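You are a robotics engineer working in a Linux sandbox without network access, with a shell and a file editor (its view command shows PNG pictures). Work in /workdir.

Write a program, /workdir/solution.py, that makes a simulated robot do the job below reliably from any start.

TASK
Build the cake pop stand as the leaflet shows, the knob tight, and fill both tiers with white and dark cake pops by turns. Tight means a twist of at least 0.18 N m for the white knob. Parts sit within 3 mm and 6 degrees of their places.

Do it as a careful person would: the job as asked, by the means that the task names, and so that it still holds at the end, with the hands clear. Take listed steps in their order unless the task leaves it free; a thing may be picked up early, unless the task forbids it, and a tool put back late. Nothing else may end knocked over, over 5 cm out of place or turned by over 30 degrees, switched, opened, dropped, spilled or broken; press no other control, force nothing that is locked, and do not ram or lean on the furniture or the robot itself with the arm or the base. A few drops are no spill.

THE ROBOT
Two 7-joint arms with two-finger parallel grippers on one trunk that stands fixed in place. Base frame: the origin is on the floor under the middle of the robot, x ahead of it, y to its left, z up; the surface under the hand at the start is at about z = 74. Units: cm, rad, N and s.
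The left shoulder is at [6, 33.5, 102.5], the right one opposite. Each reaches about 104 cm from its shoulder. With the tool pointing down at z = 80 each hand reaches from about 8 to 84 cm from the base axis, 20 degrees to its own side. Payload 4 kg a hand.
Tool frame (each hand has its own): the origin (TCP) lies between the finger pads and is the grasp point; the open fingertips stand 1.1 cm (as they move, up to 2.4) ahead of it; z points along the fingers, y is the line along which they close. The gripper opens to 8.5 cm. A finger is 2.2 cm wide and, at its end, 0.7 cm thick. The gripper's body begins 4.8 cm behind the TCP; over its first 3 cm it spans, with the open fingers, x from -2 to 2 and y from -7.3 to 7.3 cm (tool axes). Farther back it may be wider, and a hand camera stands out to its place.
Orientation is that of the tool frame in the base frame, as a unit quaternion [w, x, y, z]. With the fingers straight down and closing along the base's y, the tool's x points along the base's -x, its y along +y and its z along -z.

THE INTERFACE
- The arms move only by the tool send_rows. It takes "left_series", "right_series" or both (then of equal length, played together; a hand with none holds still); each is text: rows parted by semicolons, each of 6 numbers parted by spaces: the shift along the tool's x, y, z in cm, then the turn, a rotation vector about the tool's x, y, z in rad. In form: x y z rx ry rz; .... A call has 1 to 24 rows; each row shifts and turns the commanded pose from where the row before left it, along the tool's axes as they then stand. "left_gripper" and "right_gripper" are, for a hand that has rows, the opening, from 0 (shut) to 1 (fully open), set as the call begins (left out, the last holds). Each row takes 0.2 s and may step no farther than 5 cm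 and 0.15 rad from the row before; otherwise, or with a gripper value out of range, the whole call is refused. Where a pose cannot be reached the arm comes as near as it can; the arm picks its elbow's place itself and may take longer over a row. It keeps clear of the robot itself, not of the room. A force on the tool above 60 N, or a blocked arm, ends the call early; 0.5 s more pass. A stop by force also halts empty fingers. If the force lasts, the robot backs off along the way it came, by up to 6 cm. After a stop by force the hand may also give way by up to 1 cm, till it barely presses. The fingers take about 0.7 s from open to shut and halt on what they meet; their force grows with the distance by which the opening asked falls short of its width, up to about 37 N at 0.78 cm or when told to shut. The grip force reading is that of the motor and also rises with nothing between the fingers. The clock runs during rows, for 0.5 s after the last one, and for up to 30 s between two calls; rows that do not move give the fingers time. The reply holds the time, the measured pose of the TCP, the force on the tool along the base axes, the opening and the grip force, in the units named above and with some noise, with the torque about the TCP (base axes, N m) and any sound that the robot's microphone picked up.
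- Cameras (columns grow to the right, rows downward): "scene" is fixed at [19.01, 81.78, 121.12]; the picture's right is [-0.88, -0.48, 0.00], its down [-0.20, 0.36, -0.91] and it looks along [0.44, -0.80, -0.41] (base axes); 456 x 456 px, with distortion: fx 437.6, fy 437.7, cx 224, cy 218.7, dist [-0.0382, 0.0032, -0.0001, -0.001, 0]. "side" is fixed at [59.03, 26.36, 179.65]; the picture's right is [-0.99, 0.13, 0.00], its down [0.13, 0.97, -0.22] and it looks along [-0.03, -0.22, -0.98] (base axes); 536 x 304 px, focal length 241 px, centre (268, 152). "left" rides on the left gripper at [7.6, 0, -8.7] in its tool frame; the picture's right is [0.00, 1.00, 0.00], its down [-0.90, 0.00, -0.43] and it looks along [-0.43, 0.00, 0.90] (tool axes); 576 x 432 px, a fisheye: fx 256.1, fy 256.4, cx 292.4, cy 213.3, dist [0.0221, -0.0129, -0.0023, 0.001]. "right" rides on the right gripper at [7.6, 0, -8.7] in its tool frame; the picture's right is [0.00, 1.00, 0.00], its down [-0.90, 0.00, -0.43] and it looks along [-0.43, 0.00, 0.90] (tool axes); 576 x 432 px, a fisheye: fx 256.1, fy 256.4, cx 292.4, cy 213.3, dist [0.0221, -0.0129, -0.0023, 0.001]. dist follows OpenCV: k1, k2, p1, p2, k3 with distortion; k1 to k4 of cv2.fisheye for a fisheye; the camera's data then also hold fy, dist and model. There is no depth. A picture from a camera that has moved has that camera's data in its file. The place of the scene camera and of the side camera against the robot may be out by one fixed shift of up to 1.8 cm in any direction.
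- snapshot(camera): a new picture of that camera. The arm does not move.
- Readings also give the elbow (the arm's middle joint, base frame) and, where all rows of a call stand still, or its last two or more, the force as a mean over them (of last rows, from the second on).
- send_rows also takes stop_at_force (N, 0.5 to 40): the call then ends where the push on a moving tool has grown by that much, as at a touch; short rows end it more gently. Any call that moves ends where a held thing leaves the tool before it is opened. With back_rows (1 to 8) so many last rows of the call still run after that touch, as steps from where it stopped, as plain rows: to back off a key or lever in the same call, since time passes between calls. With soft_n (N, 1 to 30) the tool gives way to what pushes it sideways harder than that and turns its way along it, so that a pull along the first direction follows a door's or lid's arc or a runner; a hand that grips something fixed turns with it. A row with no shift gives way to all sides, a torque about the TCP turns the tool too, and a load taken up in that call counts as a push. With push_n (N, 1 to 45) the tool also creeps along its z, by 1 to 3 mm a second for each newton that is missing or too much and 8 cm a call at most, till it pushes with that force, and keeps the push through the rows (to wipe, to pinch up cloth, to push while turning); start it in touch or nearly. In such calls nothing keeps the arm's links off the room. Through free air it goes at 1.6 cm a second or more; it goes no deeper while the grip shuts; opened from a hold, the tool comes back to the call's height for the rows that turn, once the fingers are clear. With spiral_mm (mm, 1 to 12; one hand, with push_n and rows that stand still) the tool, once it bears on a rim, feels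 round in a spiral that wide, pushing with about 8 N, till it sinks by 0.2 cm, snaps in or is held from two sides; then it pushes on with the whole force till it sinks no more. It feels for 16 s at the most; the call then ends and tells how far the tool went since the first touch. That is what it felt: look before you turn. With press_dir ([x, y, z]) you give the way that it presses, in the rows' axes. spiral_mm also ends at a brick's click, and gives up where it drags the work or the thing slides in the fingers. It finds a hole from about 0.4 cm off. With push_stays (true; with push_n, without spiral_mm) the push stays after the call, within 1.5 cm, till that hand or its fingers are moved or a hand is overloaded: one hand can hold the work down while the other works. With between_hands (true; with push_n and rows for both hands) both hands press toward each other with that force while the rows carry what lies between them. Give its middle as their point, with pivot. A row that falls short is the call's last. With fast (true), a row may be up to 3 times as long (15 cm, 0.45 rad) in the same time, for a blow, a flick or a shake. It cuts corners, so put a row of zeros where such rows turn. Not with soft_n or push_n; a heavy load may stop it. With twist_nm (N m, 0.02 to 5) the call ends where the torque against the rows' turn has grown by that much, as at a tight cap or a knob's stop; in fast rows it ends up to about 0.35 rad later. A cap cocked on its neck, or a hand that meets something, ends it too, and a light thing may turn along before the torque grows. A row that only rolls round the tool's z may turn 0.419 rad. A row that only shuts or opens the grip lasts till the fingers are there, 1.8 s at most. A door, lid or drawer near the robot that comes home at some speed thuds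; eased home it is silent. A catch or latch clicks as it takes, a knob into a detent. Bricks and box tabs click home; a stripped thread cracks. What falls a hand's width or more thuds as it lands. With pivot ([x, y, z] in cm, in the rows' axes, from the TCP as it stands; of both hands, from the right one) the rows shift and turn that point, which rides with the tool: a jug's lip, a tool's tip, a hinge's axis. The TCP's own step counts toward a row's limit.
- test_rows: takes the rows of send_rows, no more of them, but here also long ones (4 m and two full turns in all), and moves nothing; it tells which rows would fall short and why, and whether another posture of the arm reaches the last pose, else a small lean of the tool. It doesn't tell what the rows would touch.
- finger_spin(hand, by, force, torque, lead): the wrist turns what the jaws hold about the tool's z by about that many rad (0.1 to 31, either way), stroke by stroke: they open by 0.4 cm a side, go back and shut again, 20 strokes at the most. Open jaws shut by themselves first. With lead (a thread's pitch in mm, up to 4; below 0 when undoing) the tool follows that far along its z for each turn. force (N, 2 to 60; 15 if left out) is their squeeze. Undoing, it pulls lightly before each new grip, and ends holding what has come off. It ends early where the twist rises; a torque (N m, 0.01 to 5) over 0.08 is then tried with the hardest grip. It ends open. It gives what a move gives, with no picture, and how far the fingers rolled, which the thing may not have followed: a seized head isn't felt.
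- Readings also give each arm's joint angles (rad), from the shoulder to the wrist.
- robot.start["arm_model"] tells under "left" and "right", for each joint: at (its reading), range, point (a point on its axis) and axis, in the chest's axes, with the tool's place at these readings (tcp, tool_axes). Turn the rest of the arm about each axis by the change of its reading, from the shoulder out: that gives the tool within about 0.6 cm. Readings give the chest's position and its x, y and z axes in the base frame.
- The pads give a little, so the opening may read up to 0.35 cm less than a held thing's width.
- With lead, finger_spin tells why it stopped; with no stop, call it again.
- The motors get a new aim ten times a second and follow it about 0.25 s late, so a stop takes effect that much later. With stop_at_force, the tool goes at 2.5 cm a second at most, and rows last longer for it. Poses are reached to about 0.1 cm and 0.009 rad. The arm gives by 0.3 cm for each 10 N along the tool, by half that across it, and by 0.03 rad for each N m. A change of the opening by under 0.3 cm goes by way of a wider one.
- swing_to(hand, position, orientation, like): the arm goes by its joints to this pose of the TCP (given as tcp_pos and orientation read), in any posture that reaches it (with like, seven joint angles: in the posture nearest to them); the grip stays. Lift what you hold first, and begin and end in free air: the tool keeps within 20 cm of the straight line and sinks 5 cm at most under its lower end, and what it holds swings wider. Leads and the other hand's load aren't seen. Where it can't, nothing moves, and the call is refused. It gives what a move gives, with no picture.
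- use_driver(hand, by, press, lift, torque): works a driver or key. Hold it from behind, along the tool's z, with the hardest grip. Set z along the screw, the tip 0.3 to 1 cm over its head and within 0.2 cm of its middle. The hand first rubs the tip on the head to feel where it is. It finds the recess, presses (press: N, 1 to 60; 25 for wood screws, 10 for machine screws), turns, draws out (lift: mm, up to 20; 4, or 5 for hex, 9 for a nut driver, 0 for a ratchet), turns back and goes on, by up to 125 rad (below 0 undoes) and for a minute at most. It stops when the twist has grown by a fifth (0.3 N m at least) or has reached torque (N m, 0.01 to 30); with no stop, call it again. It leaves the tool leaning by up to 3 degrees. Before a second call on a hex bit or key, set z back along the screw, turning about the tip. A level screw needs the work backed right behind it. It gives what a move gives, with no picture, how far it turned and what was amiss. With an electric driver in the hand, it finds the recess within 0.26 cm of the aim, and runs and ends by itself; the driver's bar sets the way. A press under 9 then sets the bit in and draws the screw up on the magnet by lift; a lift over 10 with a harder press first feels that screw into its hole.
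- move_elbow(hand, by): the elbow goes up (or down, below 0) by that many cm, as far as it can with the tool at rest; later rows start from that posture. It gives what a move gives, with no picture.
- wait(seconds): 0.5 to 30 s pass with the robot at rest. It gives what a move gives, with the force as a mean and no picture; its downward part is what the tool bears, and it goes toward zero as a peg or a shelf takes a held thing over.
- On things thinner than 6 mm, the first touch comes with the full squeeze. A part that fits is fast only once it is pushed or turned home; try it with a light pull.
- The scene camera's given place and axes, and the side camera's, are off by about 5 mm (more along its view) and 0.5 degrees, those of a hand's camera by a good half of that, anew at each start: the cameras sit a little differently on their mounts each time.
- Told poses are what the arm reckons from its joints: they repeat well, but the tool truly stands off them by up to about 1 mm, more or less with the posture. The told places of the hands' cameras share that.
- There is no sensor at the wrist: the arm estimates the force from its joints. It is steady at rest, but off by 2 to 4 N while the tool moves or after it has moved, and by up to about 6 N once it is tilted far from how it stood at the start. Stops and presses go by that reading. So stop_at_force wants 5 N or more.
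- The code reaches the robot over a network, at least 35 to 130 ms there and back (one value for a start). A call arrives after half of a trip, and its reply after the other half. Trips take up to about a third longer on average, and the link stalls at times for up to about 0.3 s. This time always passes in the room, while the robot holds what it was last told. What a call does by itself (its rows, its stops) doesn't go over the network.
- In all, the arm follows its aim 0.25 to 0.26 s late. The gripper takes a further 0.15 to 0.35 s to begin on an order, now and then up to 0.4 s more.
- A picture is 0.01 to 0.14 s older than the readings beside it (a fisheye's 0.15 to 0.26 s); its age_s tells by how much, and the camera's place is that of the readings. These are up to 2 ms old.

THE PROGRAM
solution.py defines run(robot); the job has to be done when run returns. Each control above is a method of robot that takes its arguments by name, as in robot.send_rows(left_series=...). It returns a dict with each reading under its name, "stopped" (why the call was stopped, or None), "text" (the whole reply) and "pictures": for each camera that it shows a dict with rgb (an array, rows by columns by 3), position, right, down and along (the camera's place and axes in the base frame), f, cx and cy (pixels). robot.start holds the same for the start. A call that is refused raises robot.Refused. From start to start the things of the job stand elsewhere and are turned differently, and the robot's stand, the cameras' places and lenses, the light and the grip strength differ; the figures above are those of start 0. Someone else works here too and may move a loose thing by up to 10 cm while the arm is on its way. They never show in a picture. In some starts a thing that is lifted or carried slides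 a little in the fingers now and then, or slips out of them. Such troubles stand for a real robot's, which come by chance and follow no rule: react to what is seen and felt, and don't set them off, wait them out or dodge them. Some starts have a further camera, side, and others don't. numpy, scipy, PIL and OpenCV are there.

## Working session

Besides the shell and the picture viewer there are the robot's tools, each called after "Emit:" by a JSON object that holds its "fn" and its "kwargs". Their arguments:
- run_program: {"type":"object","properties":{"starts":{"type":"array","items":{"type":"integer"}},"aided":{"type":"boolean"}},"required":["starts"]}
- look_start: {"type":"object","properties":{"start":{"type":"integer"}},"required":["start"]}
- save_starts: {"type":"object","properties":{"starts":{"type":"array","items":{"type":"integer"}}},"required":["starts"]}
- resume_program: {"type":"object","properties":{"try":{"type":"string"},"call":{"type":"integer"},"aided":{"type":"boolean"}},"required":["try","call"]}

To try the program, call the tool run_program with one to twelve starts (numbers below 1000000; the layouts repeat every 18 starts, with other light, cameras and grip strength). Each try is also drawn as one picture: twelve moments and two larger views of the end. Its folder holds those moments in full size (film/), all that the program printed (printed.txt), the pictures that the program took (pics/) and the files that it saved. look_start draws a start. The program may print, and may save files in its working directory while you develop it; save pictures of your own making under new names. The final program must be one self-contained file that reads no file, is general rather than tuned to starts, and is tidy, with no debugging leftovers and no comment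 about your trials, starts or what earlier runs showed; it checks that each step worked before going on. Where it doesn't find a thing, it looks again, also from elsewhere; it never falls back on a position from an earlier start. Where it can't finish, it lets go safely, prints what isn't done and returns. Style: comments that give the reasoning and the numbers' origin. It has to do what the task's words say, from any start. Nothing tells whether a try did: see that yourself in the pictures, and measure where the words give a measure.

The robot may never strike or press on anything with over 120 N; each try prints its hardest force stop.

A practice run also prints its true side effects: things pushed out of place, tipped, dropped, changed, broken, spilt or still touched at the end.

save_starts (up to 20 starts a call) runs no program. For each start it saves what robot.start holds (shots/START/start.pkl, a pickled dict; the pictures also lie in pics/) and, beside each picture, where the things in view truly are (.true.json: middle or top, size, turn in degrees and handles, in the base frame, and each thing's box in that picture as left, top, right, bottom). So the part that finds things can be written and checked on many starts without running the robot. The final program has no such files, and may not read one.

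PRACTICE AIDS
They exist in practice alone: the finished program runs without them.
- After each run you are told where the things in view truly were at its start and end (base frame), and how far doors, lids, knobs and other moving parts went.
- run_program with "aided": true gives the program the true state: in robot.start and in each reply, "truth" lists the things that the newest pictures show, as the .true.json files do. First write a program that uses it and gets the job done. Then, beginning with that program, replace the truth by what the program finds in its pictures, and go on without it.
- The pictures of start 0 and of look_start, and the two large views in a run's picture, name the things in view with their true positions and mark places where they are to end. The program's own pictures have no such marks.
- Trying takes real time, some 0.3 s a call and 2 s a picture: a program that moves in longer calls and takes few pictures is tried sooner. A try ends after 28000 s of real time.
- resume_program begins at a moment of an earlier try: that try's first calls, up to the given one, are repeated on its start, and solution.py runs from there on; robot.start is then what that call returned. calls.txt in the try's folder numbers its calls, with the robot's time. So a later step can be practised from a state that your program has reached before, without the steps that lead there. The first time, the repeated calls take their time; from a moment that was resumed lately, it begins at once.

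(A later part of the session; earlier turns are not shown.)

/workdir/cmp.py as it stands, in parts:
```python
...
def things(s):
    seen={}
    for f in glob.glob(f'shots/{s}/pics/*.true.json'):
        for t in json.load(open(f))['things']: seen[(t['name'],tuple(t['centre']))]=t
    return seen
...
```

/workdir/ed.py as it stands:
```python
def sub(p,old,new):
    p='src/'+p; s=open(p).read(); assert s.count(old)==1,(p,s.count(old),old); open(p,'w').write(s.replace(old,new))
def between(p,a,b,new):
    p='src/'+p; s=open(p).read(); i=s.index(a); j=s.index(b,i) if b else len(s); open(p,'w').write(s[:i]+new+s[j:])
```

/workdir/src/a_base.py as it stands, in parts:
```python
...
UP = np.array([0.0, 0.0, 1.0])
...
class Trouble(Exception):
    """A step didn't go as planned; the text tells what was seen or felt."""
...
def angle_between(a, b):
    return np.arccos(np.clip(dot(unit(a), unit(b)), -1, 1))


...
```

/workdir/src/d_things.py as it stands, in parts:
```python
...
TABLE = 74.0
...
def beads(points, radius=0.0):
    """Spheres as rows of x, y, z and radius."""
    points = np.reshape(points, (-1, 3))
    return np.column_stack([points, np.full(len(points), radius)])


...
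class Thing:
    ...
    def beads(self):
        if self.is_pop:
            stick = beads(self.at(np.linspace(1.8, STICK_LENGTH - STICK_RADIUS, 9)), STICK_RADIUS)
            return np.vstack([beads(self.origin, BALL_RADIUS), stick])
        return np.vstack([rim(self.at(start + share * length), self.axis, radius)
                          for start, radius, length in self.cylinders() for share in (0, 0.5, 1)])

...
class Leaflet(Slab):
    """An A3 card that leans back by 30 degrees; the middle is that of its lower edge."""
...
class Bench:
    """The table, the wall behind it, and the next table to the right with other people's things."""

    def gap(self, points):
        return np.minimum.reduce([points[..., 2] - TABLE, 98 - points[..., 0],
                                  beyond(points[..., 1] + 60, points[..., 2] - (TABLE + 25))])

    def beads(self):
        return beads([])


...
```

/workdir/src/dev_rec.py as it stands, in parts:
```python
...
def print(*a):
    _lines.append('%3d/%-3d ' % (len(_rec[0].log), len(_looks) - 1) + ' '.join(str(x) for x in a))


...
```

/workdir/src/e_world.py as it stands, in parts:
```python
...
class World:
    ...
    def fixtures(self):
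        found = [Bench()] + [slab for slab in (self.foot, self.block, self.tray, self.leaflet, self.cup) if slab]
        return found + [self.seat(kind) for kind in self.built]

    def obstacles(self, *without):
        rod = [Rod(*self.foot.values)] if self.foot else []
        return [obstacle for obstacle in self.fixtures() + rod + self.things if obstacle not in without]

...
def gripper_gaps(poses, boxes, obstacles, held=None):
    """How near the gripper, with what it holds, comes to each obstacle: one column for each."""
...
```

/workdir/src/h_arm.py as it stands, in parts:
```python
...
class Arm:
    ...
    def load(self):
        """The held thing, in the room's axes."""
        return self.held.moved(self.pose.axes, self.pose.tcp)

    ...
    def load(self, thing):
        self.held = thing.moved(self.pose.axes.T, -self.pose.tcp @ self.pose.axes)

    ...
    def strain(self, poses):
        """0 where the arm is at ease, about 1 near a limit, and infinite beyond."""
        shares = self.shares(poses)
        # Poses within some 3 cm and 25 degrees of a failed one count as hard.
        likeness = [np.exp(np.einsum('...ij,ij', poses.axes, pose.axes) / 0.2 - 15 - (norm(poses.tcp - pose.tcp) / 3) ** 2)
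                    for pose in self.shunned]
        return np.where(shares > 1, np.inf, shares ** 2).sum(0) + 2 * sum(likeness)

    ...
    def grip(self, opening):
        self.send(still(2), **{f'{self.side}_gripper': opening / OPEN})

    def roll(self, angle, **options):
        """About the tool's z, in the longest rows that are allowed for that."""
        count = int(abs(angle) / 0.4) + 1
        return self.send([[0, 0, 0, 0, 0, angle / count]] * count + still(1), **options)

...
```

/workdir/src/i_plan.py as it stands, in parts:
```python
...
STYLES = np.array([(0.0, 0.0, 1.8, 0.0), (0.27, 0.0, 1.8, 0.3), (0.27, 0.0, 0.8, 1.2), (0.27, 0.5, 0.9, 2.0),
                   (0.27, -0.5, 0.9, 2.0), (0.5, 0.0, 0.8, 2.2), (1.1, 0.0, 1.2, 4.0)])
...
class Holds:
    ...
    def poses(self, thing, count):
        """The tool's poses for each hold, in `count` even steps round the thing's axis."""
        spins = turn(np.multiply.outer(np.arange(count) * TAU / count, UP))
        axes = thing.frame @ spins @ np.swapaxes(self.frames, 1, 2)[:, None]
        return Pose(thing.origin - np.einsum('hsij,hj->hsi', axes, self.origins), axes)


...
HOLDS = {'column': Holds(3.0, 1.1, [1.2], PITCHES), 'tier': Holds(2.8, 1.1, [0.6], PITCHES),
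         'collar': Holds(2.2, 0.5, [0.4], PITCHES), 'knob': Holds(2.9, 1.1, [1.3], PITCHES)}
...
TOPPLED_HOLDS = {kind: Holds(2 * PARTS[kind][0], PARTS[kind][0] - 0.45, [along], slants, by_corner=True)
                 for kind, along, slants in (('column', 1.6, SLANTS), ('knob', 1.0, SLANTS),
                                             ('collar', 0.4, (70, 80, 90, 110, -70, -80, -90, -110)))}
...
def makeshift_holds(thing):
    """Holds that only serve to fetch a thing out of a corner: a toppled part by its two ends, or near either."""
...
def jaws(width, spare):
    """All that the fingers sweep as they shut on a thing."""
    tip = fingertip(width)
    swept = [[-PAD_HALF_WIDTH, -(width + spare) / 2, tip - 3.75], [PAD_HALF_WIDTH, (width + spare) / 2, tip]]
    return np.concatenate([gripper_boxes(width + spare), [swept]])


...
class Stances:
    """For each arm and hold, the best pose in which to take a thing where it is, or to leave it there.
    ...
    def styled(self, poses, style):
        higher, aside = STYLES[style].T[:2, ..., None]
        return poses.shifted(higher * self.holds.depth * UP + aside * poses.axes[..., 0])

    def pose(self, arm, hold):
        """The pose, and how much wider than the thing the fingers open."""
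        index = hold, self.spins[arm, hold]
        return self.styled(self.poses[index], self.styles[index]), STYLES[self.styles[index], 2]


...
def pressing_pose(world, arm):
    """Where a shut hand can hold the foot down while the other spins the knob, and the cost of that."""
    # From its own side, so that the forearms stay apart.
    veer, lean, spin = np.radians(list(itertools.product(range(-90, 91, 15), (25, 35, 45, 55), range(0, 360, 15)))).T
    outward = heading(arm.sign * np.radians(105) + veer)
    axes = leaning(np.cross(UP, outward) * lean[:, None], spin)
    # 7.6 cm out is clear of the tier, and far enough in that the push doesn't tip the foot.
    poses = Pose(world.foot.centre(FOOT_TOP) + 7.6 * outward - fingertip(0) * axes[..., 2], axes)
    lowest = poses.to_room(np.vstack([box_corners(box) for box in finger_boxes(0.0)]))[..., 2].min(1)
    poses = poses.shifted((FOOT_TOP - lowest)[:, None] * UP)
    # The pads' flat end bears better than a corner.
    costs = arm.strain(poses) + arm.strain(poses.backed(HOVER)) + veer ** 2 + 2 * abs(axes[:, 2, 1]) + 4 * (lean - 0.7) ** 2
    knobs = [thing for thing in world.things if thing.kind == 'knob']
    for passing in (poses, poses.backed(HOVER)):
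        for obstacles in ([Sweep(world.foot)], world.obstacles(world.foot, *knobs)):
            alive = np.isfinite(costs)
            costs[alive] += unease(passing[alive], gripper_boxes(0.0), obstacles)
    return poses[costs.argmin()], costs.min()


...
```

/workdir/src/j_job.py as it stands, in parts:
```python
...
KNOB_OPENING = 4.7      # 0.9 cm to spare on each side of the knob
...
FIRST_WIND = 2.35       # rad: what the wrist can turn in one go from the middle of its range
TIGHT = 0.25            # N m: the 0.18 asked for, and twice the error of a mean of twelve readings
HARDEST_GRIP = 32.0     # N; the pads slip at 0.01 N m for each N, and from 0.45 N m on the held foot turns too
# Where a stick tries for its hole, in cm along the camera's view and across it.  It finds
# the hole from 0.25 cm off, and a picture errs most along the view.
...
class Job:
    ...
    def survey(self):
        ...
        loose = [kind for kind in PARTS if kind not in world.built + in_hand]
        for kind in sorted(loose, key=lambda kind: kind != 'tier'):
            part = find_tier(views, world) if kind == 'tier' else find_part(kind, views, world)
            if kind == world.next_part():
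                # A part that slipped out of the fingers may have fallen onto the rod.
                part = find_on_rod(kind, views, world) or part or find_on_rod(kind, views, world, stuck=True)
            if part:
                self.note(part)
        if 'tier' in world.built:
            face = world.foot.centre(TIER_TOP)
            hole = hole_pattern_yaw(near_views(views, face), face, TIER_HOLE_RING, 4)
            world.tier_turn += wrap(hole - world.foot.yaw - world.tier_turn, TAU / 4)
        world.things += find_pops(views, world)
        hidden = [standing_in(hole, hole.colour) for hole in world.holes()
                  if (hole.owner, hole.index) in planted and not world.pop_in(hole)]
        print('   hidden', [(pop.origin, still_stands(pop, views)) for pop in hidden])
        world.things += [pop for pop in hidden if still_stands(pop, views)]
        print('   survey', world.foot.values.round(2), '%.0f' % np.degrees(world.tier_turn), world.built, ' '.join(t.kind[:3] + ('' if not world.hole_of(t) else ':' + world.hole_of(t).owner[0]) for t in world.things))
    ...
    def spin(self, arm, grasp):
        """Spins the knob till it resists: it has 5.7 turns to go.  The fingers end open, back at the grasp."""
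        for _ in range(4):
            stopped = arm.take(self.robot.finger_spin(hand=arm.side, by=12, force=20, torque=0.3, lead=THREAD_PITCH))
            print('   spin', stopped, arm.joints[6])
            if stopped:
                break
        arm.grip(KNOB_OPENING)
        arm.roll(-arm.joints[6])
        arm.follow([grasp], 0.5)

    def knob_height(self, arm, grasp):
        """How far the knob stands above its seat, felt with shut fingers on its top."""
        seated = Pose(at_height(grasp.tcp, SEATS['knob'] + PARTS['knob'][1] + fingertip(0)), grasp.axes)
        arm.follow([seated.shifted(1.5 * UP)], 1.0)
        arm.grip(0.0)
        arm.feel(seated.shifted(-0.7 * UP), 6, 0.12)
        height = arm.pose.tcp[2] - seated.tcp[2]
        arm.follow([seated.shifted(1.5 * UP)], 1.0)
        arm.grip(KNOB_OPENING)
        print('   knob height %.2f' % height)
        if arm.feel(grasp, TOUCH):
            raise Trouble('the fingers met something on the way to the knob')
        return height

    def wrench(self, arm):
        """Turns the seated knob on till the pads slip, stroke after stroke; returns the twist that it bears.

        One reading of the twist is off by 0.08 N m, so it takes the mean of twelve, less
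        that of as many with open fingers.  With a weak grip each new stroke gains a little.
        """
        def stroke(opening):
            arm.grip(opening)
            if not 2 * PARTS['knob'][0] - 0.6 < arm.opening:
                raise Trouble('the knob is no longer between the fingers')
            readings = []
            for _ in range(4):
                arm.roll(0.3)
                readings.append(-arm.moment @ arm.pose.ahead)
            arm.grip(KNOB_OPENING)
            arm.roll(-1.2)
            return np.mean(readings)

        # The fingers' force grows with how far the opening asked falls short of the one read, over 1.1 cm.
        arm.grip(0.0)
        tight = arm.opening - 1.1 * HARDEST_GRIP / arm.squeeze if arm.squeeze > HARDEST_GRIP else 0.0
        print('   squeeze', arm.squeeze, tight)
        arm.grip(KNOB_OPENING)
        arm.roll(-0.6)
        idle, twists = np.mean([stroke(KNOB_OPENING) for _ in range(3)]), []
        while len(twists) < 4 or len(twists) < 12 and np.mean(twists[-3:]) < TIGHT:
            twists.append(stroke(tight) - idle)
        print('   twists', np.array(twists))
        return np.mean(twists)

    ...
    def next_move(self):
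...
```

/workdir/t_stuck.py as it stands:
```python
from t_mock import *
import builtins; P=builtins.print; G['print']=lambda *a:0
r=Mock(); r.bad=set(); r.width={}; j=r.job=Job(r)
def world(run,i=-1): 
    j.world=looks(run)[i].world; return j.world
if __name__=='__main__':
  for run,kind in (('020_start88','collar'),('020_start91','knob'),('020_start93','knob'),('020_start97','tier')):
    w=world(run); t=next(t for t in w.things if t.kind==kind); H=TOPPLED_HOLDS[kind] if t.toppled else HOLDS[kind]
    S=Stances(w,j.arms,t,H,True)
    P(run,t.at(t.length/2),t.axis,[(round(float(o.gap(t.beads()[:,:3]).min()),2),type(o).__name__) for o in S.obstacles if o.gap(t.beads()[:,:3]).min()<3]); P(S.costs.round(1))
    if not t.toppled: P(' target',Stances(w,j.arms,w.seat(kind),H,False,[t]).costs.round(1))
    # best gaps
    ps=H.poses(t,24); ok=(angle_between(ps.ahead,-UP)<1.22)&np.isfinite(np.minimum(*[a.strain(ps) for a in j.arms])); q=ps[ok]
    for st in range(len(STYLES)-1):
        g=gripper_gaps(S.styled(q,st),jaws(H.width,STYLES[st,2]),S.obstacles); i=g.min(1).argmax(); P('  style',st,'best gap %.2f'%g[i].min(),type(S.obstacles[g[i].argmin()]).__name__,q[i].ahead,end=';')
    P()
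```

```bash
cd /workdir && cat src/g_find.py
```

```text
# ------------------------------------------------------------------ finding things

CELL = 0.25
GRID = np.stack(np.meshgrid(np.arange(20, 100, CELL), np.arange(-54, 82, CELL), [0.0], indexing='ij'), -1)[:, :, 0]


def trust(view, points):
    """Near and steep views count most."""
    sight = view.position - points
    distance = norm(sight)
    return ramp(sight[..., 2] / distance, 0.4, 0.9) * np.minimum(25 / distance, 1.2) ** 2


def fuse(views, points, score):
    """The mean over the views of score(view, points), which is NaN where a view can't tell."""
    total, weights = 0.0, 0.15      # a lone poor view is not believed
    for view in views:
        value = score(view, points)
        weight = trust(view, points) * np.isfinite(value)
        total, weights = total + weight * np.nan_to_num(value), weights + weight
    return total / weights


def woodiness(view, points):
    return ramp(view.read(WARM, points), 0.2, 0.45)


def best_patch(plan, depth_inside, band, yaws=(0.0,)):
    """Where a shape best fits the plan: high within `band` of its border, low just outside.

    depth_inside(x, y) tells how far inside the shape a point lies.  Returns score, x, y, yaw.
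    """
    x, y = np.mgrid[-18:18 + CELL:CELL, -18:18 + CELL:CELL]
    found = []
    for yaw in yaws:
        depth = depth_inside(x * np.cos(yaw) + y * np.sin(yaw), y * np.cos(yaw) - x * np.sin(yaw))
        inside, outside = (depth > 0.1) & (depth < band), (depth < -0.2) & (depth > -0.3 - min(band, 1))
        score = cv2.filter2D(np.float32(plan), -1, np.float32(inside / inside.sum() - outside / outside.sum()))
        cell = np.unravel_index(score.argmax(), score.shape)
        found.append((score[cell], *GRID[cell][:2], yaw))
    return max(found)


def best_rectangle(plan, half, band):
    return best_patch(plan, lambda x, y: np.minimum(half[0] - abs(x), half[1] - abs(y)), band,
                      np.radians(np.arange(-90, 90, 3)))


def best_disc(plan, radius):
    return best_patch(plan, lambda x, y: radius - np.hypot(x, y), radius)[:3]


def hole_pattern_yaw(views, centre, ring, count, up=UP):
    """The bearing of one of `count` holes that are spread evenly round a centre: each is dark, or has a pop in it."""
    yaws = np.radians(np.arange(0, 360 / count, 1.0))
    spokes = heading(yaws[:, None] + np.arange(count) * TAU / count) @ shortest_turn(UP, up).T

    def darkness(view, points):
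        round_it = (view.read(LIGHT, points - 0.7 * spokes) + view.read(LIGHT, points + 0.7 * spokes)) / 2
        return 1 - view.read(LIGHT, points) / round_it

    def ball(view, points):
        return ball_votes(view, points.reshape(-1, 3)).max(0).reshape(points.shape[:-1])

    mouths = centre + ring * spokes
    balls = fuse(views, mouths + (STICK_LENGTH - HOLE_DEPTH) * UP, ball)
    return yaws[np.maximum(fuse(views, mouths, darkness), balls).sum(1).argmax()]


def near_views(views, point, count=5):
    """The views that show a point best."""
    merits = [trust(view, point) * view.sees(point + 1.5 * heading(np.arange(6) * TAU / 6)).mean() for view in views]
    return [views[i] for i in np.argsort(merits)[::-1][:count] if merits[i] > 0.03]


def find_wood(views):
    """The foot, the drying block and the leaflet; None for what isn't seen."""
    plan = fuse(views, GRID + (FOOT_TOP + 0.4) * UP, woodiness)
    foot = block = leaflet = None
    score, x, y = best_disc(plan, FOOT_RADIUS)
    if score > 0.5:
        centre = np.array([x, y, FOOT_TOP])
        near = near_views(views, centre)
        yaw = wrap(hole_pattern_yaw(near, centre, FOOT_HOLE_RING, 6) - np.pi / 2, TAU / 6)
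        foot, _ = fit_slab(Foot(x, y, yaw), near)
        plan[norm(GRID - foot.middle) < FOOT_RADIUS + 1] = 0
    score, *place = best_rectangle(plan, BLOCK_HALF, 9)
    if score > 0.4:
        block, _ = fit_slab(Block(*place), near_views(views, np.array([*place[:2], BLOCK_TOP])))
        plan[np.all(abs(block.local(GRID)) < BLOCK_HALF + 1, -1)] = 0
    score, x, y = best_disc(plan, TIER_RADIUS)
    if score > 0.55:
        plan[norm(GRID - [x, y, 0]) < TIER_RADIUS + 1] = 0
    # The two brown pictures of the leaflet's lowest row are 20 cm apart, and at this
    # height they lie 1.9 cm behind its lower edge.
    score, x, y, yaw = best_patch(plan, lambda x, y: 2.8 - np.hypot(1.4 * x, abs(y) - 10), 3,
                                  np.radians(np.arange(-24, 25, 3)))
    if score > 0.35:
        leaflet = Leaflet(x - 1.9 * np.cos(yaw), y - 1.9 * np.sin(yaw), yaw)
        leaflet, _ = fit_slab(leaflet, near_views(views, leaflet.printed(0, 5)), (0.7, 0.7, 0.05), (9, 6, 4, 2.5))
    return foot, block, leaflet


def find_tray(views):
    """The tray, by its dark rim; the wooden things have dark edges too, and are left out."""
    points = GRID + (TRAY_RIM - 0.3) * UP
    wood = ndimage.binary_dilation(fuse(views, points, woodiness) > 0.3, iterations=5)
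    plan = fuse(views, points, lambda view, points: 1 - view.read(LIGHT, points))
    ridge = np.clip(ndimage.white_tophat(plan, 7), 0, 0.15) / 0.15
    score, *place = best_rectangle(ridge * ~wood, TRAY_HALF, 0.6)
    if score > 0.15:
        return fit_slab(Tray(*place), near_views(views, np.array([*place[:2], TRAY_FLOOR])), reaches=(4, 2.5, 2))[0]


def find_cup(views):
    """The cup is the one blue thing: blue from its unglazed foot up to its rim."""
    def blueness(view, points):
        return np.fmin(*(ramp(view.read(WARM, points + z * UP), -0.06, -0.14) for z in (TABLE + 3, CUP_TOP - 0.3)))

    score, x, y = best_disc(fuse(views, GRID, blueness), CUP_RADIUS)
    if score > 0.1:
        near = near_views(views, np.array([x, y, CUP_TOP - 4]), 3)
        return fit_slab(Cup(x, y, 0.0), near, (2, 2, 1e-3), (20, 12, 6, 3))[0]


def peaks(score, least, count, gap=2.0):
    """The places of the highest local maxima in a plan."""
    tops = np.argwhere((score == ndimage.maximum_filter(score, int(2 * gap / CELL))) & (score > least))
    return [GRID[tuple(cell)] for cell in sorted(tops, key=lambda cell: -score[tuple(cell)])[:count]]


def bright_disc(view, points, radius):
    """How well a plan shows a white disc that is brighter than its surroundings on every side."""
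    light = view.read(LIGHT, points)
    steps = []
    for way in heading(np.arange(12) * TAU / 12)[:, :2] / CELL:
        inner, outer = (np.roll(light, np.int32(np.round(-way * r)), (0, 1)) for r in (radius - 0.5, radius + 0.5))
        steps.append(np.clip(np.log(inner / outer) / 0.15, -1, 1))
    colour = ndimage.gaussian_filter(view.read(WARM, points), 2, truncate=2)
    return np.mean(steps, 0) * ramp(abs(colour), 0.13, 0.07)


BALL_SIZES = np.geomspace(7, 36, 10)        # radii in pixels


def ball_maps(view):
    """For white and for dark, and for each of BALL_SIZES: how much each pixel looks like a ball's middle."""
    light, warm, yellow, _ = view.channels
    cream = ramp(warm, 0.04, 0.10) * ramp(warm, 0.42, 0.28) * ramp(light, 0.35, 0.5)
    # A dark ball is taken together with its white swirl.
    brown = ramp(light, 0.58, 0.42) * ramp(warm, 0.1, 0.2) * ramp(yellow, 0.09, 0.03)
    brown = cv2.morphologyEx(np.float32(brown), cv2.MORPH_CLOSE, disc_kernel(7))
    maps = np.zeros((2, len(BALL_SIZES)) + view.size, np.float32)
    for i, size in enumerate(BALL_SIZES):
        reach = int(1.5 * size)
        distance = np.hypot(*np.mgrid[-reach:reach + 1, -reach:reach + 1]) / size
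        inside, ring = distance < 0.95, (distance > 1.15) & (distance < 1.5)
        kernel = np.float32(inside / inside.sum() - ring / ring.sum())
        shows = cv2.filter2D(np.float32(view.free), -1, np.float32(inside / inside.sum())) > 0.85
        for j, plane in enumerate((cream * (1 - brown), brown)):
            maps[j, i] = np.where(shows, cv2.filter2D(np.float32(plane * view.free), -1, kernel), np.nan)
    return maps


def ball_votes(view, points):
    """Both colours' scores for a ball at each point; NaN out of view."""
    if view.ball_maps is None:
        view.ball_maps = np.float16(ball_maps(view))
    column, row = np.int32(view.project(points).round()).T
    size = view.focal[0] * BALL_RADIUS / norm(points - view.position)
    level = np.int32(np.interp(size, BALL_SIZES, np.arange(len(BALL_SIZES))).round())
    return np.float32(view.ball_maps[:, level, row.clip(0, view.size[0] - 1), column.clip(0, view.size[1] - 1)])


def find_balls(views, world, count):
    """Up to `count` balls of each colour, as (colour, centre, score).

    A ball has to show at the same place in the room, and in the right size, from two
    sides.  Once it is found, the pixels it covers no longer vote, so that rays through two
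    different balls can't make up a third.
    """
    layers = []
    for z in np.arange(TABLE + BALL_RADIUS, TIER_TOP + STICK_LENGTH, 0.7):
        points = GRID[::2, ::2].reshape(-1, 3) + z * UP
        liked = sum(np.nan_to_num(ball_votes(view, points)).max(0) > 0.25 for view in views)
        layers.append(points[liked >= 2])
    points = np.concatenate(layers)
    # A ball is clear of the fixtures, and only over the foot and the block can it be high up.
    holders = [slab.gap(points * [1, 1, 0] + TABLE * UP) for slab in (world.foot, world.block) if slab]
    upheld = (points[:, 2] < BLOCK_TOP + 2.5 * BALL_RADIUS) | (np.min(holders, 0) < 1.5)
    points = points[upheld & (world.room(points) > BALL_RADIUS - 0.7)]
    votes = np.array([ball_votes(view, points) for view in views])
    weights = np.array([trust(view, points) + 0.05 for view in views]) * np.isfinite(votes[:, 0])
    votes, wanted, balls = np.nan_to_num(votes), np.array([count, count]), []
    while wanted.any() and len(points):
        score = np.sum(votes * weights[:, None], 0) / (weights.sum(0) + 0.5)
        score *= (np.sum((votes > 0.25) & (weights[:, None] > 0), 0) >= 2) & (wanted[:, None] > 0)
        colour, best = np.unravel_index(score.argmax(), score.shape)
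        if score[colour, best] < 0.17:
            break
        centre = points[best]
        balls.append((COLOURS[colour], centre, score[colour, best]))
        wanted[colour] -= 1
        weights[:, norm(points - centre) < 2.3] = 0
        for i, view in enumerate(views):
            sight = centre - view.position
            weights[i, angle_between(points - view.position, sight) < 1.2 * BALL_RADIUS / norm(sight)] = 0
    return balls


def directions(count):
    """Unit vectors spread evenly over the sphere."""
    z = np.linspace(-1, 1, count)
    return heading(np.arange(count) * np.pi * (3 - np.sqrt(5))) * np.sqrt(1 - z * z)[:, None] + z[:, None] * UP


def stick_scores(views, world, centre, axes, balls):
    """For each axis, how well a thin white line runs that way from a ball."""
    points = centre + np.linspace(2.1, STICK_LENGTH - 0.3, 12)[:, None] * axes[:, None]

    def ridge(view, points):
        aside = 0.5 * unit(np.cross(axes[:, None], points - view.position))
        light, warm = ([view.read(channel, points + side * aside) for side in (0, 1, -1)] for channel in (LIGHT, WARM))
        brighter = np.log(light[0] / np.maximum(*light[1:]))
        whiter = np.minimum(*warm[1:]) - warm[0]
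        value = np.clip(np.maximum(brighter / 0.08, whiter / 0.15), -0.3, 1)
        return np.where(over_balls(points, balls, view) | world.hides(view, points), np.nan, value)

    return fuse(views, points, ridge).mean(1)


def find_stick(views, world, centre, balls):
    """The axis of the stick on a loose ball, and its score."""
    axes = directions(12000)
    gaps = world.room(centre + np.linspace(2, STICK_LENGTH, 9)[:, None] * axes[:, None]).min(1)
    # A loose stick goes through nothing, and rests on something.  It points up only where
    # it leans on the foot or the block, and then by 45 degrees at most.
    possible = (gaps > -0.2) & (axes[:, 2] < 0.7)
    axes, afloat = axes[possible], ramp(abs(gaps[possible] - STICK_RADIUS), 0, 2.0) ** 0.5
    scores = stick_scores(views, world, centre, axes, balls) * (1 - 0.4 * afloat)
    return axes[scores.argmax()], scores.max()


def fit_ball(colour, centre, views, spread=(0.4, 0.4, 0.4), reaches=(6, 4, 2.5, 2)):
    return Fit(views, lambda origin, view: Thing(colour, origin).ball_edges(view), centre, spread, reaches)


def find_pops(views, world):
    """The cake pops, five of each colour at most."""
    balls = []
    for colour, centre, score in find_balls(views, world, 7):
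        fit = fit_ball(colour, centre, near_views(views, centre))
        # Patches of print or shade can pass for a ball's colour, but have no round outline.
        if fit.support > 0.4:
            balls.append((score * fit.support, Thing(colour, fit.values)))
    balls = [ball for _, ball in sorted(balls, key=lambda pair: -pair[0])]
    balls = [ball for colour in COLOURS for ball in [ball for ball in balls if ball.kind == colour][:5]]
    pops = []
    for ball in balls:
        hole, near = world.hole_of(ball), near_views(views, ball.origin)
        if hole:
            # A ball's height shows less well than the hole's depth tells it.
            centre = at_height(ball.origin, hole.ball[2]) if ball.origin[2] < hole.ball[2] + 0.5 else ball.origin
            pops.append(Thing(ball.kind, centre, hole.mouth - hole.depth * UP - centre))
            continue
        # Shade under a ball makes it seem up to 0.4 cm higher than it lies.
        lying = at_height(ball.origin, world.floor(ball.origin) + BALL_RADIUS)
        if norm(lying - ball.origin) < 0.55:
            ball.origin = fit_ball(ball.kind, lying, near, (0.3, 0.3, 1e-3), (3, 2)).values
        axis, _ = find_stick(near, world, ball.origin, [other.origin for other in balls])
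        pops.append(Thing(ball.kind, ball.origin, axis))
    return pops


def still_stands(pop, views):
    """Whether any one near view shows a ball of the pop's colour where it stood."""
    points = pop.origin + np.vstack([np.zeros(3), 0.4 * heading(np.arange(6) * TAU / 6)])
    return any(np.any(ball_votes(view, points)[COLOURS.index(pop.kind)] > 0.55) for view in near_views(views, pop.origin))


def tier_at(middle, up, views):
    """The tier with the middle of its underside there, turned as its holes show."""
    tier = Thing('tier', middle + PARTS['tier'][1] * up, -up)
    yaw = hole_pattern_yaw(views, tier.at(HUB_HEIGHT), TIER_HOLE_RING, 4, up)
    return Thing('tier', tier.origin, -up, shortest_turn(UP, up) @ heading(yaw))


def best_of(fits):
    return max(fits, key=lambda pair: pair[1].support * ramp(pair[1].seen, 10, 30))


def find_tier(views, world):
    """The loose tier, or None.  After a fall it may lean on the tray's rim, the foot or the column."""
    plan = fuse(views, GRID + (FOOT_TOP + 0.4) * UP, woodiness)
    # Over other wood the plan tells nothing, but some of the tier always stands out beyond it.
    plan[world.room(GRID + (FOOT_TOP - 0.3) * UP) < 0.3] = 0.5
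    place = np.array([*best_disc(plan, TIER_RADIUS)[1:], TABLE + 2.0])
    near = near_views(views, place)
    if not near:
        return None
    tier, fit = fit_thing(tier_at(at_height(place, TABLE + 0.2), UP, near), near, [0.5, 0.5, 0.3, 1e-4, 1e-4, 0.05])
    print('   tier', place, tier.origin, fit.seen, '%.2f' % fit.support)
    if fit.support < 0.6:
        guesses = [tier_at(*world.bed(place + shift, TIER_RADIUS), near) for shift in level_patch(1, 1).reshape(-1, 3)]
        tier, fit = best_of([(tier, fit)] + [fit_thing(guess, near, [0.6] * 3 + [0.1] * 3, (9, 6, 4, 2.5, 2)) for guess in guesses])
        print('   tilted tier', tier.origin, tier.axis, fit.seen, '%.2f' % fit.support)
    return tier if fit.support > 0.55 else None


def resting_poses(kind, place):
    """How a small part may rest on a flat place: on an end, or on its side."""
    radius, length = PARTS[kind]
    # Only the knob's two ends differ.  The others count as pointing away from the robot.
    axes = np.vstack([-UP, heading(np.radians(np.arange(-75, 90, 30)))])
    return [Thing(kind, place + (length / 2 if axis[2] else radius) * UP - length / 2 * axis, axis)
            for axis in ([*axes, *-axes] if kind == 'knob' else axes)]


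def find_part(kind, views, world):
    """The column, the collar or the knob; None if it isn't seen."""
    radius, length = PARTS[kind]

    def likeness(view, points):
        if kind == 'collar':
            return ndimage.gaussian_filter(ramp(view.read(YELLOW, points), 0.2, 0.45), 3, truncate=2)
        return bright_disc(view, points, radius - 0.25 * (kind == 'knob'))

    def is_free(thing):
        return all(other.gap(thing.at(length / 2)) > 0.45 for other in world.obstacles()[1:])

    # Its highest face shows best, and that is about as high whether it stands or lies.
    faces = GRID + (world.floor(GRID + ROD_TOP * UP)[..., None] + length / 2 + radius) * UP
    found = []
    for place in peaks(fuse(views, faces, likeness) * (world.room(faces) > 0), 0.2, 4):
        place = at_height(place, world.floor(place + ROD_TOP * UP))
        middle = place + radius * UP
        near = near_views([view for view in views if not world.hides(view, middle)], middle)
        if near:
            thing, fit = best_of(fit_thing(guess, near, [0.4, 0.4, 1e-3, 1e-3, 1e-3, 0.25])
                                 for guess in resting_poses(kind, place))
            # It may also lean on something.
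            leaning_thing, free_fit = fit_thing(thing, near, [0.3, 0.3, 0.4, 0.2, 0.2, 0.2])
            print('   part', kind, thing.at(length / 2), thing.axis, fit.seen, '%.2f' % fit.support, leaning_thing.at(length / 2), leaning_thing.axis, '%.2f' % free_fit.support)
            found.append((leaning_thing, free_fit) if free_fit.support > fit.support + 0.15 else (thing, fit))
    # The knob passes for the column with a support of up to 0.5; the column is found first.
    found = [(thing, fit) for thing, fit in found if fit.support > 0.53 and is_free(thing)]
    return best_of(found)[0] if found else None


def find_on_rod(kind, views, world, stuck=False):
    """A part that sits on its seat, or else one that has stuck cocked on its way there; or None."""
    seat = world.seat(kind)
    near, fits = near_views(views, seat.origin), []
    spread = [0.4, 0.4, 0.4, 0.15, 0.15, 0.05] if stuck else [0.1, 0.1, 0.4, 1e-3, 1e-3, 0.02]
    for height in np.arange(ROD_TOP, SEATS[kind], -0.8) if stuck else [SEATS[kind]]:
        guess = seat.moved(np.eye(3), (height - SEATS[kind]) * UP)
        fits.append(fit_thing(tier_at(guess.end, UP, near) if kind == 'tier' else guess, near, spread, (9, 6, 4, 2.5, 2)))
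    thing, fit = best_of(fits)
    print('   on rod', kind, thing.end, thing.axis, fit.seen, '%.2f' % fit.support)
    # The hub and the collar pass for a knob with a support of up to 0.55, and the best of many guesses has to do better too.
    return thing if fit.support > (0.65 if stuck or kind == 'knob' else 0.45) and world.on_rod(thing) else None


# ------------------------------------------------------------------ second looks

def hide_thing(view, thing):
    if thing.is_pop:
        view.hide(ball_outline(thing.origin, BALL_RADIUS, view, 16, None, 0).points)
        view.hide(np.vstack([edge.points for edge in flanks(thing.origin, thing.end, STICK_RADIUS, view, 2, None, 0)]))
    else:
        view.hide(thing.beads()[:, :3])


def resight(thing, view, world):
    """A resting thing anew from one close picture, or None if it is no longer there.

    What it rests on gives its height, which one picture could not.
    """
    def outline(values, view):
        edges = placed(values).ball_edges(view) if thing.is_pop else placed(values).outline(view)
        return [edge.only(~world.hides(view, edge.points)) for edge in edges]

    def placed(values):
        return thing.nudged(np.array([*values[:2], 0, 0, 0, values[2]]))

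    fit = Fit([view], outline, np.zeros(3), [0.4, 0.4, 0.15 if thing.toppled else 0.06], (9, 6, 4, 2.5, 2))
    print('   resight', thing.kind, fit.values.round(2), fit.seen, '%.2f' % fit.support)
    if fit.seen < 12 or fit.support < 0.4 or norm(fit.values[:2]) > 0.9:
        return None
    seen, hole = placed(fit.values), world.hole_of(thing)
    if hole:
        return Thing(seen.kind, seen.origin, hole.mouth - hole.depth * UP - seen.origin)
    if seen.is_pop:
        balls = [other.origin for other in world.things if other.is_pop]
        axis, score = find_stick([view], world, seen.origin, balls)
        print('   lying stick %.2f was %.2f' % (score, stick_scores([view], world, seen.origin, seen.axis[None], balls)[0]), 'turned %.1f' % np.degrees(angle_between(axis, seen.axis)), (axis - seen.axis).round(2))
        if score > max(stick_scores([view], world, seen.origin, seen.axis[None], balls)[0] + 0.15, 0.4):
            return Thing(seen.kind, seen.origin, axis)
    return seen


def sight_held(arm, view):
    """The held thing as the hand's camera shows it, or None.

    Between the pads a thing can slide, pivot and roll, but it stays in the middle.  One
    picture tells depth poorly, so a shift is put down to the thing's weight where it can be.
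    """
    load, sideways = arm.load, arm.pose.axes[:, 1]
    down = unit(sideways * sideways[2] - UP)
    lever = load.origin - arm.pose.tcp - (fingertip(arm.width) - 1) * arm.pose.ahead

    def placed(values):
        slide, drift, pivot, roll = values
        shift = slide * down + drift * np.cross(sideways, down) + turn(pivot * sideways) @ lever - lever
        return load.nudged(np.concatenate([shift, pivot * sideways + roll * load.axis]))

    def outline(values, view):
        return placed(values).ball_edges(view) if load.is_pop else placed(values).outline(view)

    def merit(fit):
        return fit.support * ramp(fit.seen, 6, 14) - 0.15 * norm(fit.values[:2]) - 0.5 * abs(fit.values[2])

    def best_fit(slides, drifts, pivots, spread):
        # The tier's hub rolls by up to 10 degrees as the fingers shut.
        starts = itertools.product(slides, drifts, pivots, (0, -0.15, 0.15) if load.kind == 'tier' else (0,))
        return max((Fit([view], outline, start, spread, swell=1.5 if load.is_pop else 0.5) for start in starts), key=merit)

    # A grasp is off by about 0.1 cm in any direction; three times that is a slide.
    fit = best_fit([0], [0], [0], [0.1, 0.1, 0.004, 0.06])
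    print('   held', load.kind, fit.values.round(2), fit.error.round(2), fit.seen, '%.2f %.2f' % (fit.support, fit.swell))
    if fit.support < 0.55 or norm(fit.values[:2]) > 0.3:
        slid = best_fit([0, 0.5, 1.0], [0], [0], [0.25, 0.08, 0.004, 0.06])
        print('   slid?', slid.values.round(2), slid.error.round(2), slid.seen, '%.2f %.2f' % (slid.support, slid.swell))
        fit = slid if merit(slid) > merit(fit) - 0.05 else fit
    if fit.support < 0.5:
        # A ball looks the same however it has pivoted.
        ball = load.is_pop and arm.width > 1
        loose = best_fit([0, 0.5, 1.0], [-0.5, 0, 0.5], [0] if ball else [-0.25, 0, 0.25],
                         [0.25, 0.25, 0.004 if ball else 0.1, 0.06])
        print('   loose?', loose.values.round(2), loose.error.round(2), loose.seen, '%.2f %.2f' % (loose.support, loose.swell))
        fit = loose if merit(loose) > merit(fit) + 0.15 else fit
    if merit(fit) > 0.3:
        return placed(fit.values)


def sight_stick(pop, view, world):
    """A held pop with its stick as the picture shows it, or None.  The tip has to show against wood."""
    if not view.mark_wood(pop.end):
        return None
    axes = directions(120000)
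    axes = axes[angle_between(axes, pop.axis) < 0.35]
    balls = [thing.origin for thing in world.things + [pop] if thing.is_pop]
    tips = pop.origin + STICK_LENGTH * axes
    sights = unit(tips - view.position)
    aside = unit(np.cross(axes, sights))
    onward = np.cross(sights, aside)

    points = pop.origin + np.linspace(3, STICK_LENGTH - 0.3, 10)[:, None, None] * axes
    light, warm = ([view.read(channel, points + 0.45 * side * aside) for side in (0, 1, -1)] for channel in (LIGHT, WARM))
    whiter = (np.minimum(*warm[1:]) - warm[0]) / 0.3
    # Against the table the shaft is lighter or darker, as the light falls.
    apart = np.maximum(light[0] - np.maximum(*light[1:]), np.minimum(*light[1:]) - light[0]) / 0.12
    # In deep shade it merely differs from the wood on both sides.
    unlike = [view.read(NOT_WOOD, points + 0.45 * side * aside) for side in (0, 1, -1)]
    evidence = np.maximum.reduce([whiter, apart * (abs(warm[0]) < 0.25), unlike[0] - np.maximum(*unlike[1:])]).clip(0, 1)
    evidence[over_balls(points, balls, view)] = np.nan
    shaft = np.nansum(evidence, 0) / (np.isfinite(evidence).sum(0) + 1)

    # The stick ends where there is wood all round it.
    last = [tips - distance * onward for distance in (0, 0.2, 0.4)]
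    past = [tips + 0.42 * (np.cos(angle) * onward + np.sin(angle) * aside) for angle in (-1.4, -0.7, 0, 0, 0.7, 1.4)]
    ending = np.nan_to_num(view.read(NOT_WOOD, np.array(last)).mean(0) - view.read(NOT_WOOD, np.array(past)).mean(0))

    # A hole in line with the stick would pass for its tip.
    ending[over_spots(tips, [hole.mouth for hole in world.holes()], 0.6, view)] = -1

    # Other sticks are in view too, so the farther it has turned, the clearer it has to show.
    best = np.argmax(shaft + ending - 2 * angle_between(axes, pop.axis))
    guess = Thing(pop.kind, pop.origin, axes[best])

    def placed(values):
        return guess.nudged(np.concatenate([np.zeros(3), guess.frame[:, :2] @ values]))

    fit = Fit([view], lambda values, view: placed(values).tip_edges(view), np.zeros(2), [0.03, 0.03], (3, 2.5, 2))
    print('   stick', '%.2f %.2f' % (shaft[best], ending[best]), fit.values.round(3), fit.seen, '%.2f %.2f' % (fit.support, fit.swell), 'turned %.1f' % np.degrees(angle_between(placed(fit.values).axis, pop.axis)))
    if shaft[best] > 0.35 and ending[best] > 0.45 and fit.support > 0.55:
        return placed(fit.values)


def sight_slab(slab, view, world):
    """The foot or the block anew from one picture, or None if it is no longer there."""
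    for thing in world.things + [world.seat(kind) for kind in world.built]:
        hide_thing(view, thing)
    seen, fit = fit_slab(slab, [view], (0.4, 0.4, 0.02), (9, 6, 4, 2.5, 2))
    print('   slab', (seen.values - slab.values).round(2), fit.seen, '%.2f' % fit.support)
    return seen if fit.support > 0.4 else None


def sight_hole(hole, view):
    """A hole's mouth by the middle of its dark spot, or None.  The dark begins 0.15 cm down, under the countersink."""
    shifts = level_patch(1.0, 0.04)
    light = view.read(LIGHT, hole.mouth - 0.15 * UP + shifts)
    if np.isfinite(light).mean() < 0.4:
        return None
    shade = np.nan_to_num(1 - light / np.nanmedian(light))
    smooth = ndimage.gaussian_filter(shade, 2.5)
    darkest = np.unravel_index(np.argmax(smooth - 0.1 * norm(shifts) ** 2), smooth.shape)
    spot = norm(shifts - shifts[darkest])
    weights = np.maximum(shade - 0.55 * smooth[darkest], 0) * (spot < 0.45)
    if smooth[darkest] > 0.25 and norm(shifts[darkest]) < 0.75 and np.isfinite(light[spot < 0.25]).all():
        print('   hole', np.average(shifts.reshape(-1, 3), 0, weights.ravel()).round(2), '%.2f' % smooth[darkest])
        return hole.mouth + np.average(shifts.reshape(-1, 3), 0, weights.ravel())
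```

```bash
cd /workdir && cat > /tmp/g.py <<'E'
import pickle,sys,glob,numpy as np
for run in sorted(glob.glob('runs/019_*')+glob.glob('runs/021_*')):
    L=pickle.load(open(f'{run}/log.pkl','rb')); on=False; out=[]; mx=0; asked=None; G=[]
    for i,(n,k,r) in enumerate(L):
        if not isinstance(r,dict): continue
        h=k.get('hand') or ('left' if 'left_series' in k else 'right')
        if n=='finger_spin': on=True
        if n=='snapshot' and on: break
        if not on or n!='send_rows': continue
        g=k.get(h+'_gripper')
        if g==0 and r[h+'_grip_width']>2: mx=r[h+'_grasp_force']; w=r[h+'_grip_width']
        if g and g*8.5<2.8: asked=g*8.5; out.append(r[h+'_grasp_force'])
        if g is None and asked and 2.7<r[h+'_grip_width']<3.2: G.append(r[h+'_grasp_force'])
    if asked: print(run[-9:],'max %.1f w %.2f asked %.2f'%(mx,w,asked),'at grip',out[:4],'in stroke %.1f'%np.median(G))
E
python3 /tmp/g.py
```

```text
9_start78 max 35.7 w 2.84 asked 2.14 at grip [21.6, 21.1, 21.6, 21.7] in stroke 21.4
9_start81 max 40.1 w 2.88 asked 2.26 at grip [22.9, 24.1, 24.0, 26.3] in stroke 24.1
9_start82 max 38.9 w 2.84 asked 2.20 at grip [22.9, 23.0, 23.0, 22.7] in stroke 23.0
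9_start84 max 42.6 w 2.88 asked 2.29 at grip [25.0, 24.5, 25.0, 24.8] in stroke 24.9
9_start85 max 44.0 w 2.84 asked 2.27 at grip [21.4, 21.6, 21.7, 21.4] in stroke 21.4
_start102 max 38.3 w 2.88 asked 1.96 at grip [33.1, 33.9, 33.3, 33.9] in stroke 33.6
_start105 max 41.7 w 2.84 asked 2.00 at grip [40.7, 40.0, 40.3, 40.8] in stroke 40.8
_start106 max 42.0 w 2.87 asked 2.03 at grip [39.0, 40.9, 16.4, 1.3] in stroke 40.4
_start108 max 38.1 w 2.75 asked 1.83 at grip [33.3, 30.7, 30.7, 33.3] in stroke 32.1
_start109 max 39.0 w 2.83 asked 1.93 at grip [37.6, 37.5, 36.8, 37.0] in stroke 37.5
_start111 max 42.9 w 2.85 asked 2.03 at grip [41.1, 41.6, 40.4, 40.2] in stroke 41.3
```

```bash
cd /workdir && cat ed.py && cat > /tmp/e1.py <<'E'
from ed import *
sub('j_job.py','''TIGHT = 0.25            # N m: the 0.18 asked for, and twice the error of a mean of twelve readings
HARDEST_GRIP = 32.0     # N; the pads slip at 0.01 N m for each N, and from 0.45 N m on the held foot turns too
''','''TIGHT = 0.23            # N m: the 0.18 asked for, and twice the error of a mean of twelve readings
HARDEST_GRIP = 28.0     # N; the pads slip at 0.01 N m for each N, and from 0.35 N m on the held foot may turn too
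''')
sub('j_job.py','''    def wrench(self, arm):
''','''    def tight_opening(self, arm):
        """The opening to ask for that squeezes the knob with HARDEST_GRIP, or with all that the fingers have."""
        arm.grip(0.0)
        most, opening = arm.squeeze, arm.opening - 0.7
        if most < HARDEST_GRIP + 2:
            return 0.0
        # The force grows to its most over 0.8 cm of opening; where that begins is found by trying.
        for _ in range(2):
            arm.grip(KNOB_OPENING)
            arm.grip(opening)
            opening += 0.8 * (arm.squeeze - HARDEST_GRIP) / most
        return max(opening, 0.0)

    def wrench(self, arm):
''')
between('j_job.py','''        # The fingers' force grows with how far''','''        arm.grip(KNOB_OPENING)
        arm.roll(-0.6)''','''        tight = self.tight_opening(arm)
        print('   squeeze', arm.squeeze, tight)
''')
sub('j_job.py','''        print('   knob height %.2f' % height)
''','''        print('   knob height %.2f' % height)
        if height < -0.4:
            raise Trouble('the knob is not on the rod')
''')
sub('i_plan.py','''    # From its own side, so that the forearms stay apart.
    veer, lean, spin = np.radians(list(itertools.product(range(-90, 91, 15), (25, 35, 45, 55), range(0, 360, 15)))).T
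''','''    # From its own side, and 30 degrees or more off the way to the trunk, so that the arms stay apart.
    veer, lean, spin = np.radians(list(itertools.product(range(-90, 46, 15), (25, 35, 45, 55), range(0, 360, 15)))).T
''')
sub('d_things.py','''    """The table, the wall behind it, and the next table to the right with other people's things."""

    def gap(self, points):
        return np.minimum.reduce([points[..., 2] - TABLE, 98 - points[..., 0],
''','''    """The table, the wall behind it, and the next table to the right with other people's things."""

    def __init__(self, leaflet):
        # The wall is 98 cm away or more, and the leaflet with its prop takes 20 cm in front of it.
        self.wall = max(leaflet.middle[0] + 20, 98) if leaflet else 98

    def gap(self, points):
        return np.minimum.reduce([points[..., 2] - TABLE, self.wall - points[..., 0],
''')
sub('e_world.py','found = [Bench()] +','found = [Bench(self.leaflet)] +')
sub('j_job.py','''        if 'tier' in world.built:
            face =''','''        # A part that has rolled against the leaflet shows how much of the card's margin is free.
        for part in world.things if world.leaflet else []:
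            overlap = np.clip(-world.leaflet.gap(part.beads()[:, :3]).min(), 0, 0.5)
            world.leaflet = Leaflet(*world.leaflet.values + [overlap / np.cos(Leaflet.LEAN), 0, 0])
        if 'tier' in world.built:
            face =''')
E
PYTHONPATH=. python3 /tmp/e1.py && grep -n "Bench()" src/*.py *.py; sed -n '/def wrench/,/def tighten/p' src/j_job.py
cat > /tmp/s2.py <<'E'
import sys; sys.path.insert(0,'/workdir')
from t_stuck import *
import time
for run,kind,i in (('021_start100','collar',-1),('021_start107','column',40)):
    w=world(run,i); t=next(t for t in w.things if t.kind==kind)
    overlap = np.clip(-w.leaflet.gap(t.beads()[:, :3]).min(), 0, 0.5); w.leaflet = Leaflet(*w.leaflet.values + [overlap / np.cos(Leaflet.LEAN), 0, 0])
    m=j.next_move(); P(run,overlap,m and (m.thing.kind,m.goal.origin,m.cost,m.pose.ahead,m.width))
    H=TOPPLED_HOLDS[kind] if t.toppled else HOLDS[kind]
    S=Stances(w,j.arms,t,H,True)
    for H in [H]+makeshift_holds(t):
      ps=H.poses(t,24); ok=(angle_between(ps.ahead,-UP)<1.22)&np.isfinite(np.minimum(*[a.strain(ps) for a in j.arms])); q=ps[ok]
      P(' reachable',ok.sum())
      if not ok.any(): continue
      for st in range(len(STYLES)-1):
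        g=gripper_gaps(S.styled(q,st),jaws(H.width,STYLES[st,2]),S.obstacles); k=g.min(1).argmax(); P('  style',st,'best gap %.2f'%g[k].min(),type(S.obstacles[g[k].argmin()]).__name__,q[k].ahead)
w=world('021_start101',84); P([ (pressing_pose(w,a)[0].ahead,pressing_pose(w,a)[1]) for a in j.arms])
E
OMP_NUM_THREADS=1 python3 /tmp/s2.py
```

```text
def sub(p,old,new):
    p='src/'+p; s=open(p).read(); assert s.count(old)==1,(p,s.count(old),old); open(p,'w').write(s.replace(old,new))
def between(p,a,b,new):
    p='src/'+p; s=open(p).read(); i=s.index(a); j=s.index(b,i) if b else len(s); open(p,'w').write(s[:i]+new+s[j:])
solution.py:783:        found = [Bench()] + [slab for slab in (self.foot, self.block, self.tray, self.leaflet, self.cup) if slab]
    def wrench(self, arm):
        """Turns the seated knob on till the pads slip, stroke after stroke; returns the twist that it bears.

        One reading of the twist is off by 0.08 N m, so it takes the mean of twelve, less
        that of as many with open fingers.  With a weak grip each new stroke gains a little.
        """
        def stroke(opening):
            arm.grip(opening)
            if not 2 * PARTS['knob'][0] - 0.6 < arm.opening:
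                raise Trouble('the knob is no longer between the fingers')
            readings = []
            for _ in range(4):
                arm.roll(0.3)
                readings.append(-arm.moment @ arm.pose.ahead)
            arm.grip(KNOB_OPENING)
            arm.roll(-1.2)
            return np.mean(readings)

        tight = self.tight_opening(arm)
        print('   squeeze', arm.squeeze, tight)
        arm.grip(KNOB_OPENING)
        arm.roll(-0.6)
        idle, twists = np.mean([stroke(KNOB_OPENING) for _ in range(3)]), []
        while len(twists) < 4 or len(twists) < 12 and np.mean(twists[-3:]) < TIGHT:
            twists.append(stroke(tight) - idle)
        print('   twists', np.array(twists))
        return np.mean(twists)

    def tighten(self, arm):
021_start100 0.43197850699168344 ('collar', array([42.35, 20.03, 75.1 ]), np.float64(12.206968397742484), array([ 0.26,  0.02, -0.97]), 1.2)
 reachable 20
  style 0 best gap -0.86 Bench [ 0.44  0.38 -0.81]
  style 1 best gap -0.73 Leaflet [ 0.5  -0.3  -0.81]
  style 2 best gap -0.60 Leaflet [ 0.5  -0.3  -0.81]
  style 3 best gap -0.74 Leaflet [ 0.5  -0.3  -0.81]
  style 4 best gap -0.48 Leaflet [ 0.5  -0.3  -0.81]
  style 5 best gap -0.52 Leaflet [ 0.5  -0.3  -0.81]
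 reachable 2
  style 0 best gap -0.17 Leaflet [ 0.26  0.02 -0.97]
  style 1 best gap -0.08 Leaflet [ 0.26  0.02 -0.97]
  style 2 best gap -0.08 Leaflet [ 0.26  0.02 -0.97]
  style 3 best gap -0.43 Leaflet [ 0.26  0.02 -0.97]
  style 4 best gap 0.23 Bench [ 0.26  0.02 -0.97]
  style 5 best gap -0.01 Leaflet [ 0.26  0.02 -0.97]
 reachable 82
  style 0 best gap -0.74 Bench [ 0.42 -0.67 -0.61]
  style 1 best gap -0.61 Leaflet [ 0.42 -0.67 -0.61]
  style 2 best gap -0.50 Tray [ 0.42 -0.67 -0.61]
  style 3 best gap -0.75 Leaflet [ 0.5  -0.33 -0.8 ]
  style 4 best gap -0.18 Tray [ 0.42 -0.67 -0.61]
  style 5 best gap -0.38 Leaflet [ 0.42 -0.67 -0.61]
021_start107 0.0 ('dark', array([60.35, -9.52, 84.  ]), np.float64(5.50670932310123), array([ 0.29, -0.36, -0.88]), 3.1)
 reachable 10
  style 0 best gap -0.62 Cup [ 0.68 -0.18 -0.71]
  style 1 best gap -0.62 Cup [ 0.68 -0.18 -0.71]
  style 2 best gap -0.62 Cup [ 0.68 -0.18 -0.71]
  style 3 best gap -0.42 Cup [ 0.68 -0.18 -0.71]
  style 4 best gap -0.42 Cup [ 0.68 -0.18 -0.71]
  style 5 best gap -0.62 Cup [ 0.68 -0.18 -0.71]
[(array([ 0.18, -0.68, -0.71]), np.float64(0.08618553531288763)), (array([ 0.71,  0.  , -0.71]), np.float64(2.516033285477794))]
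```

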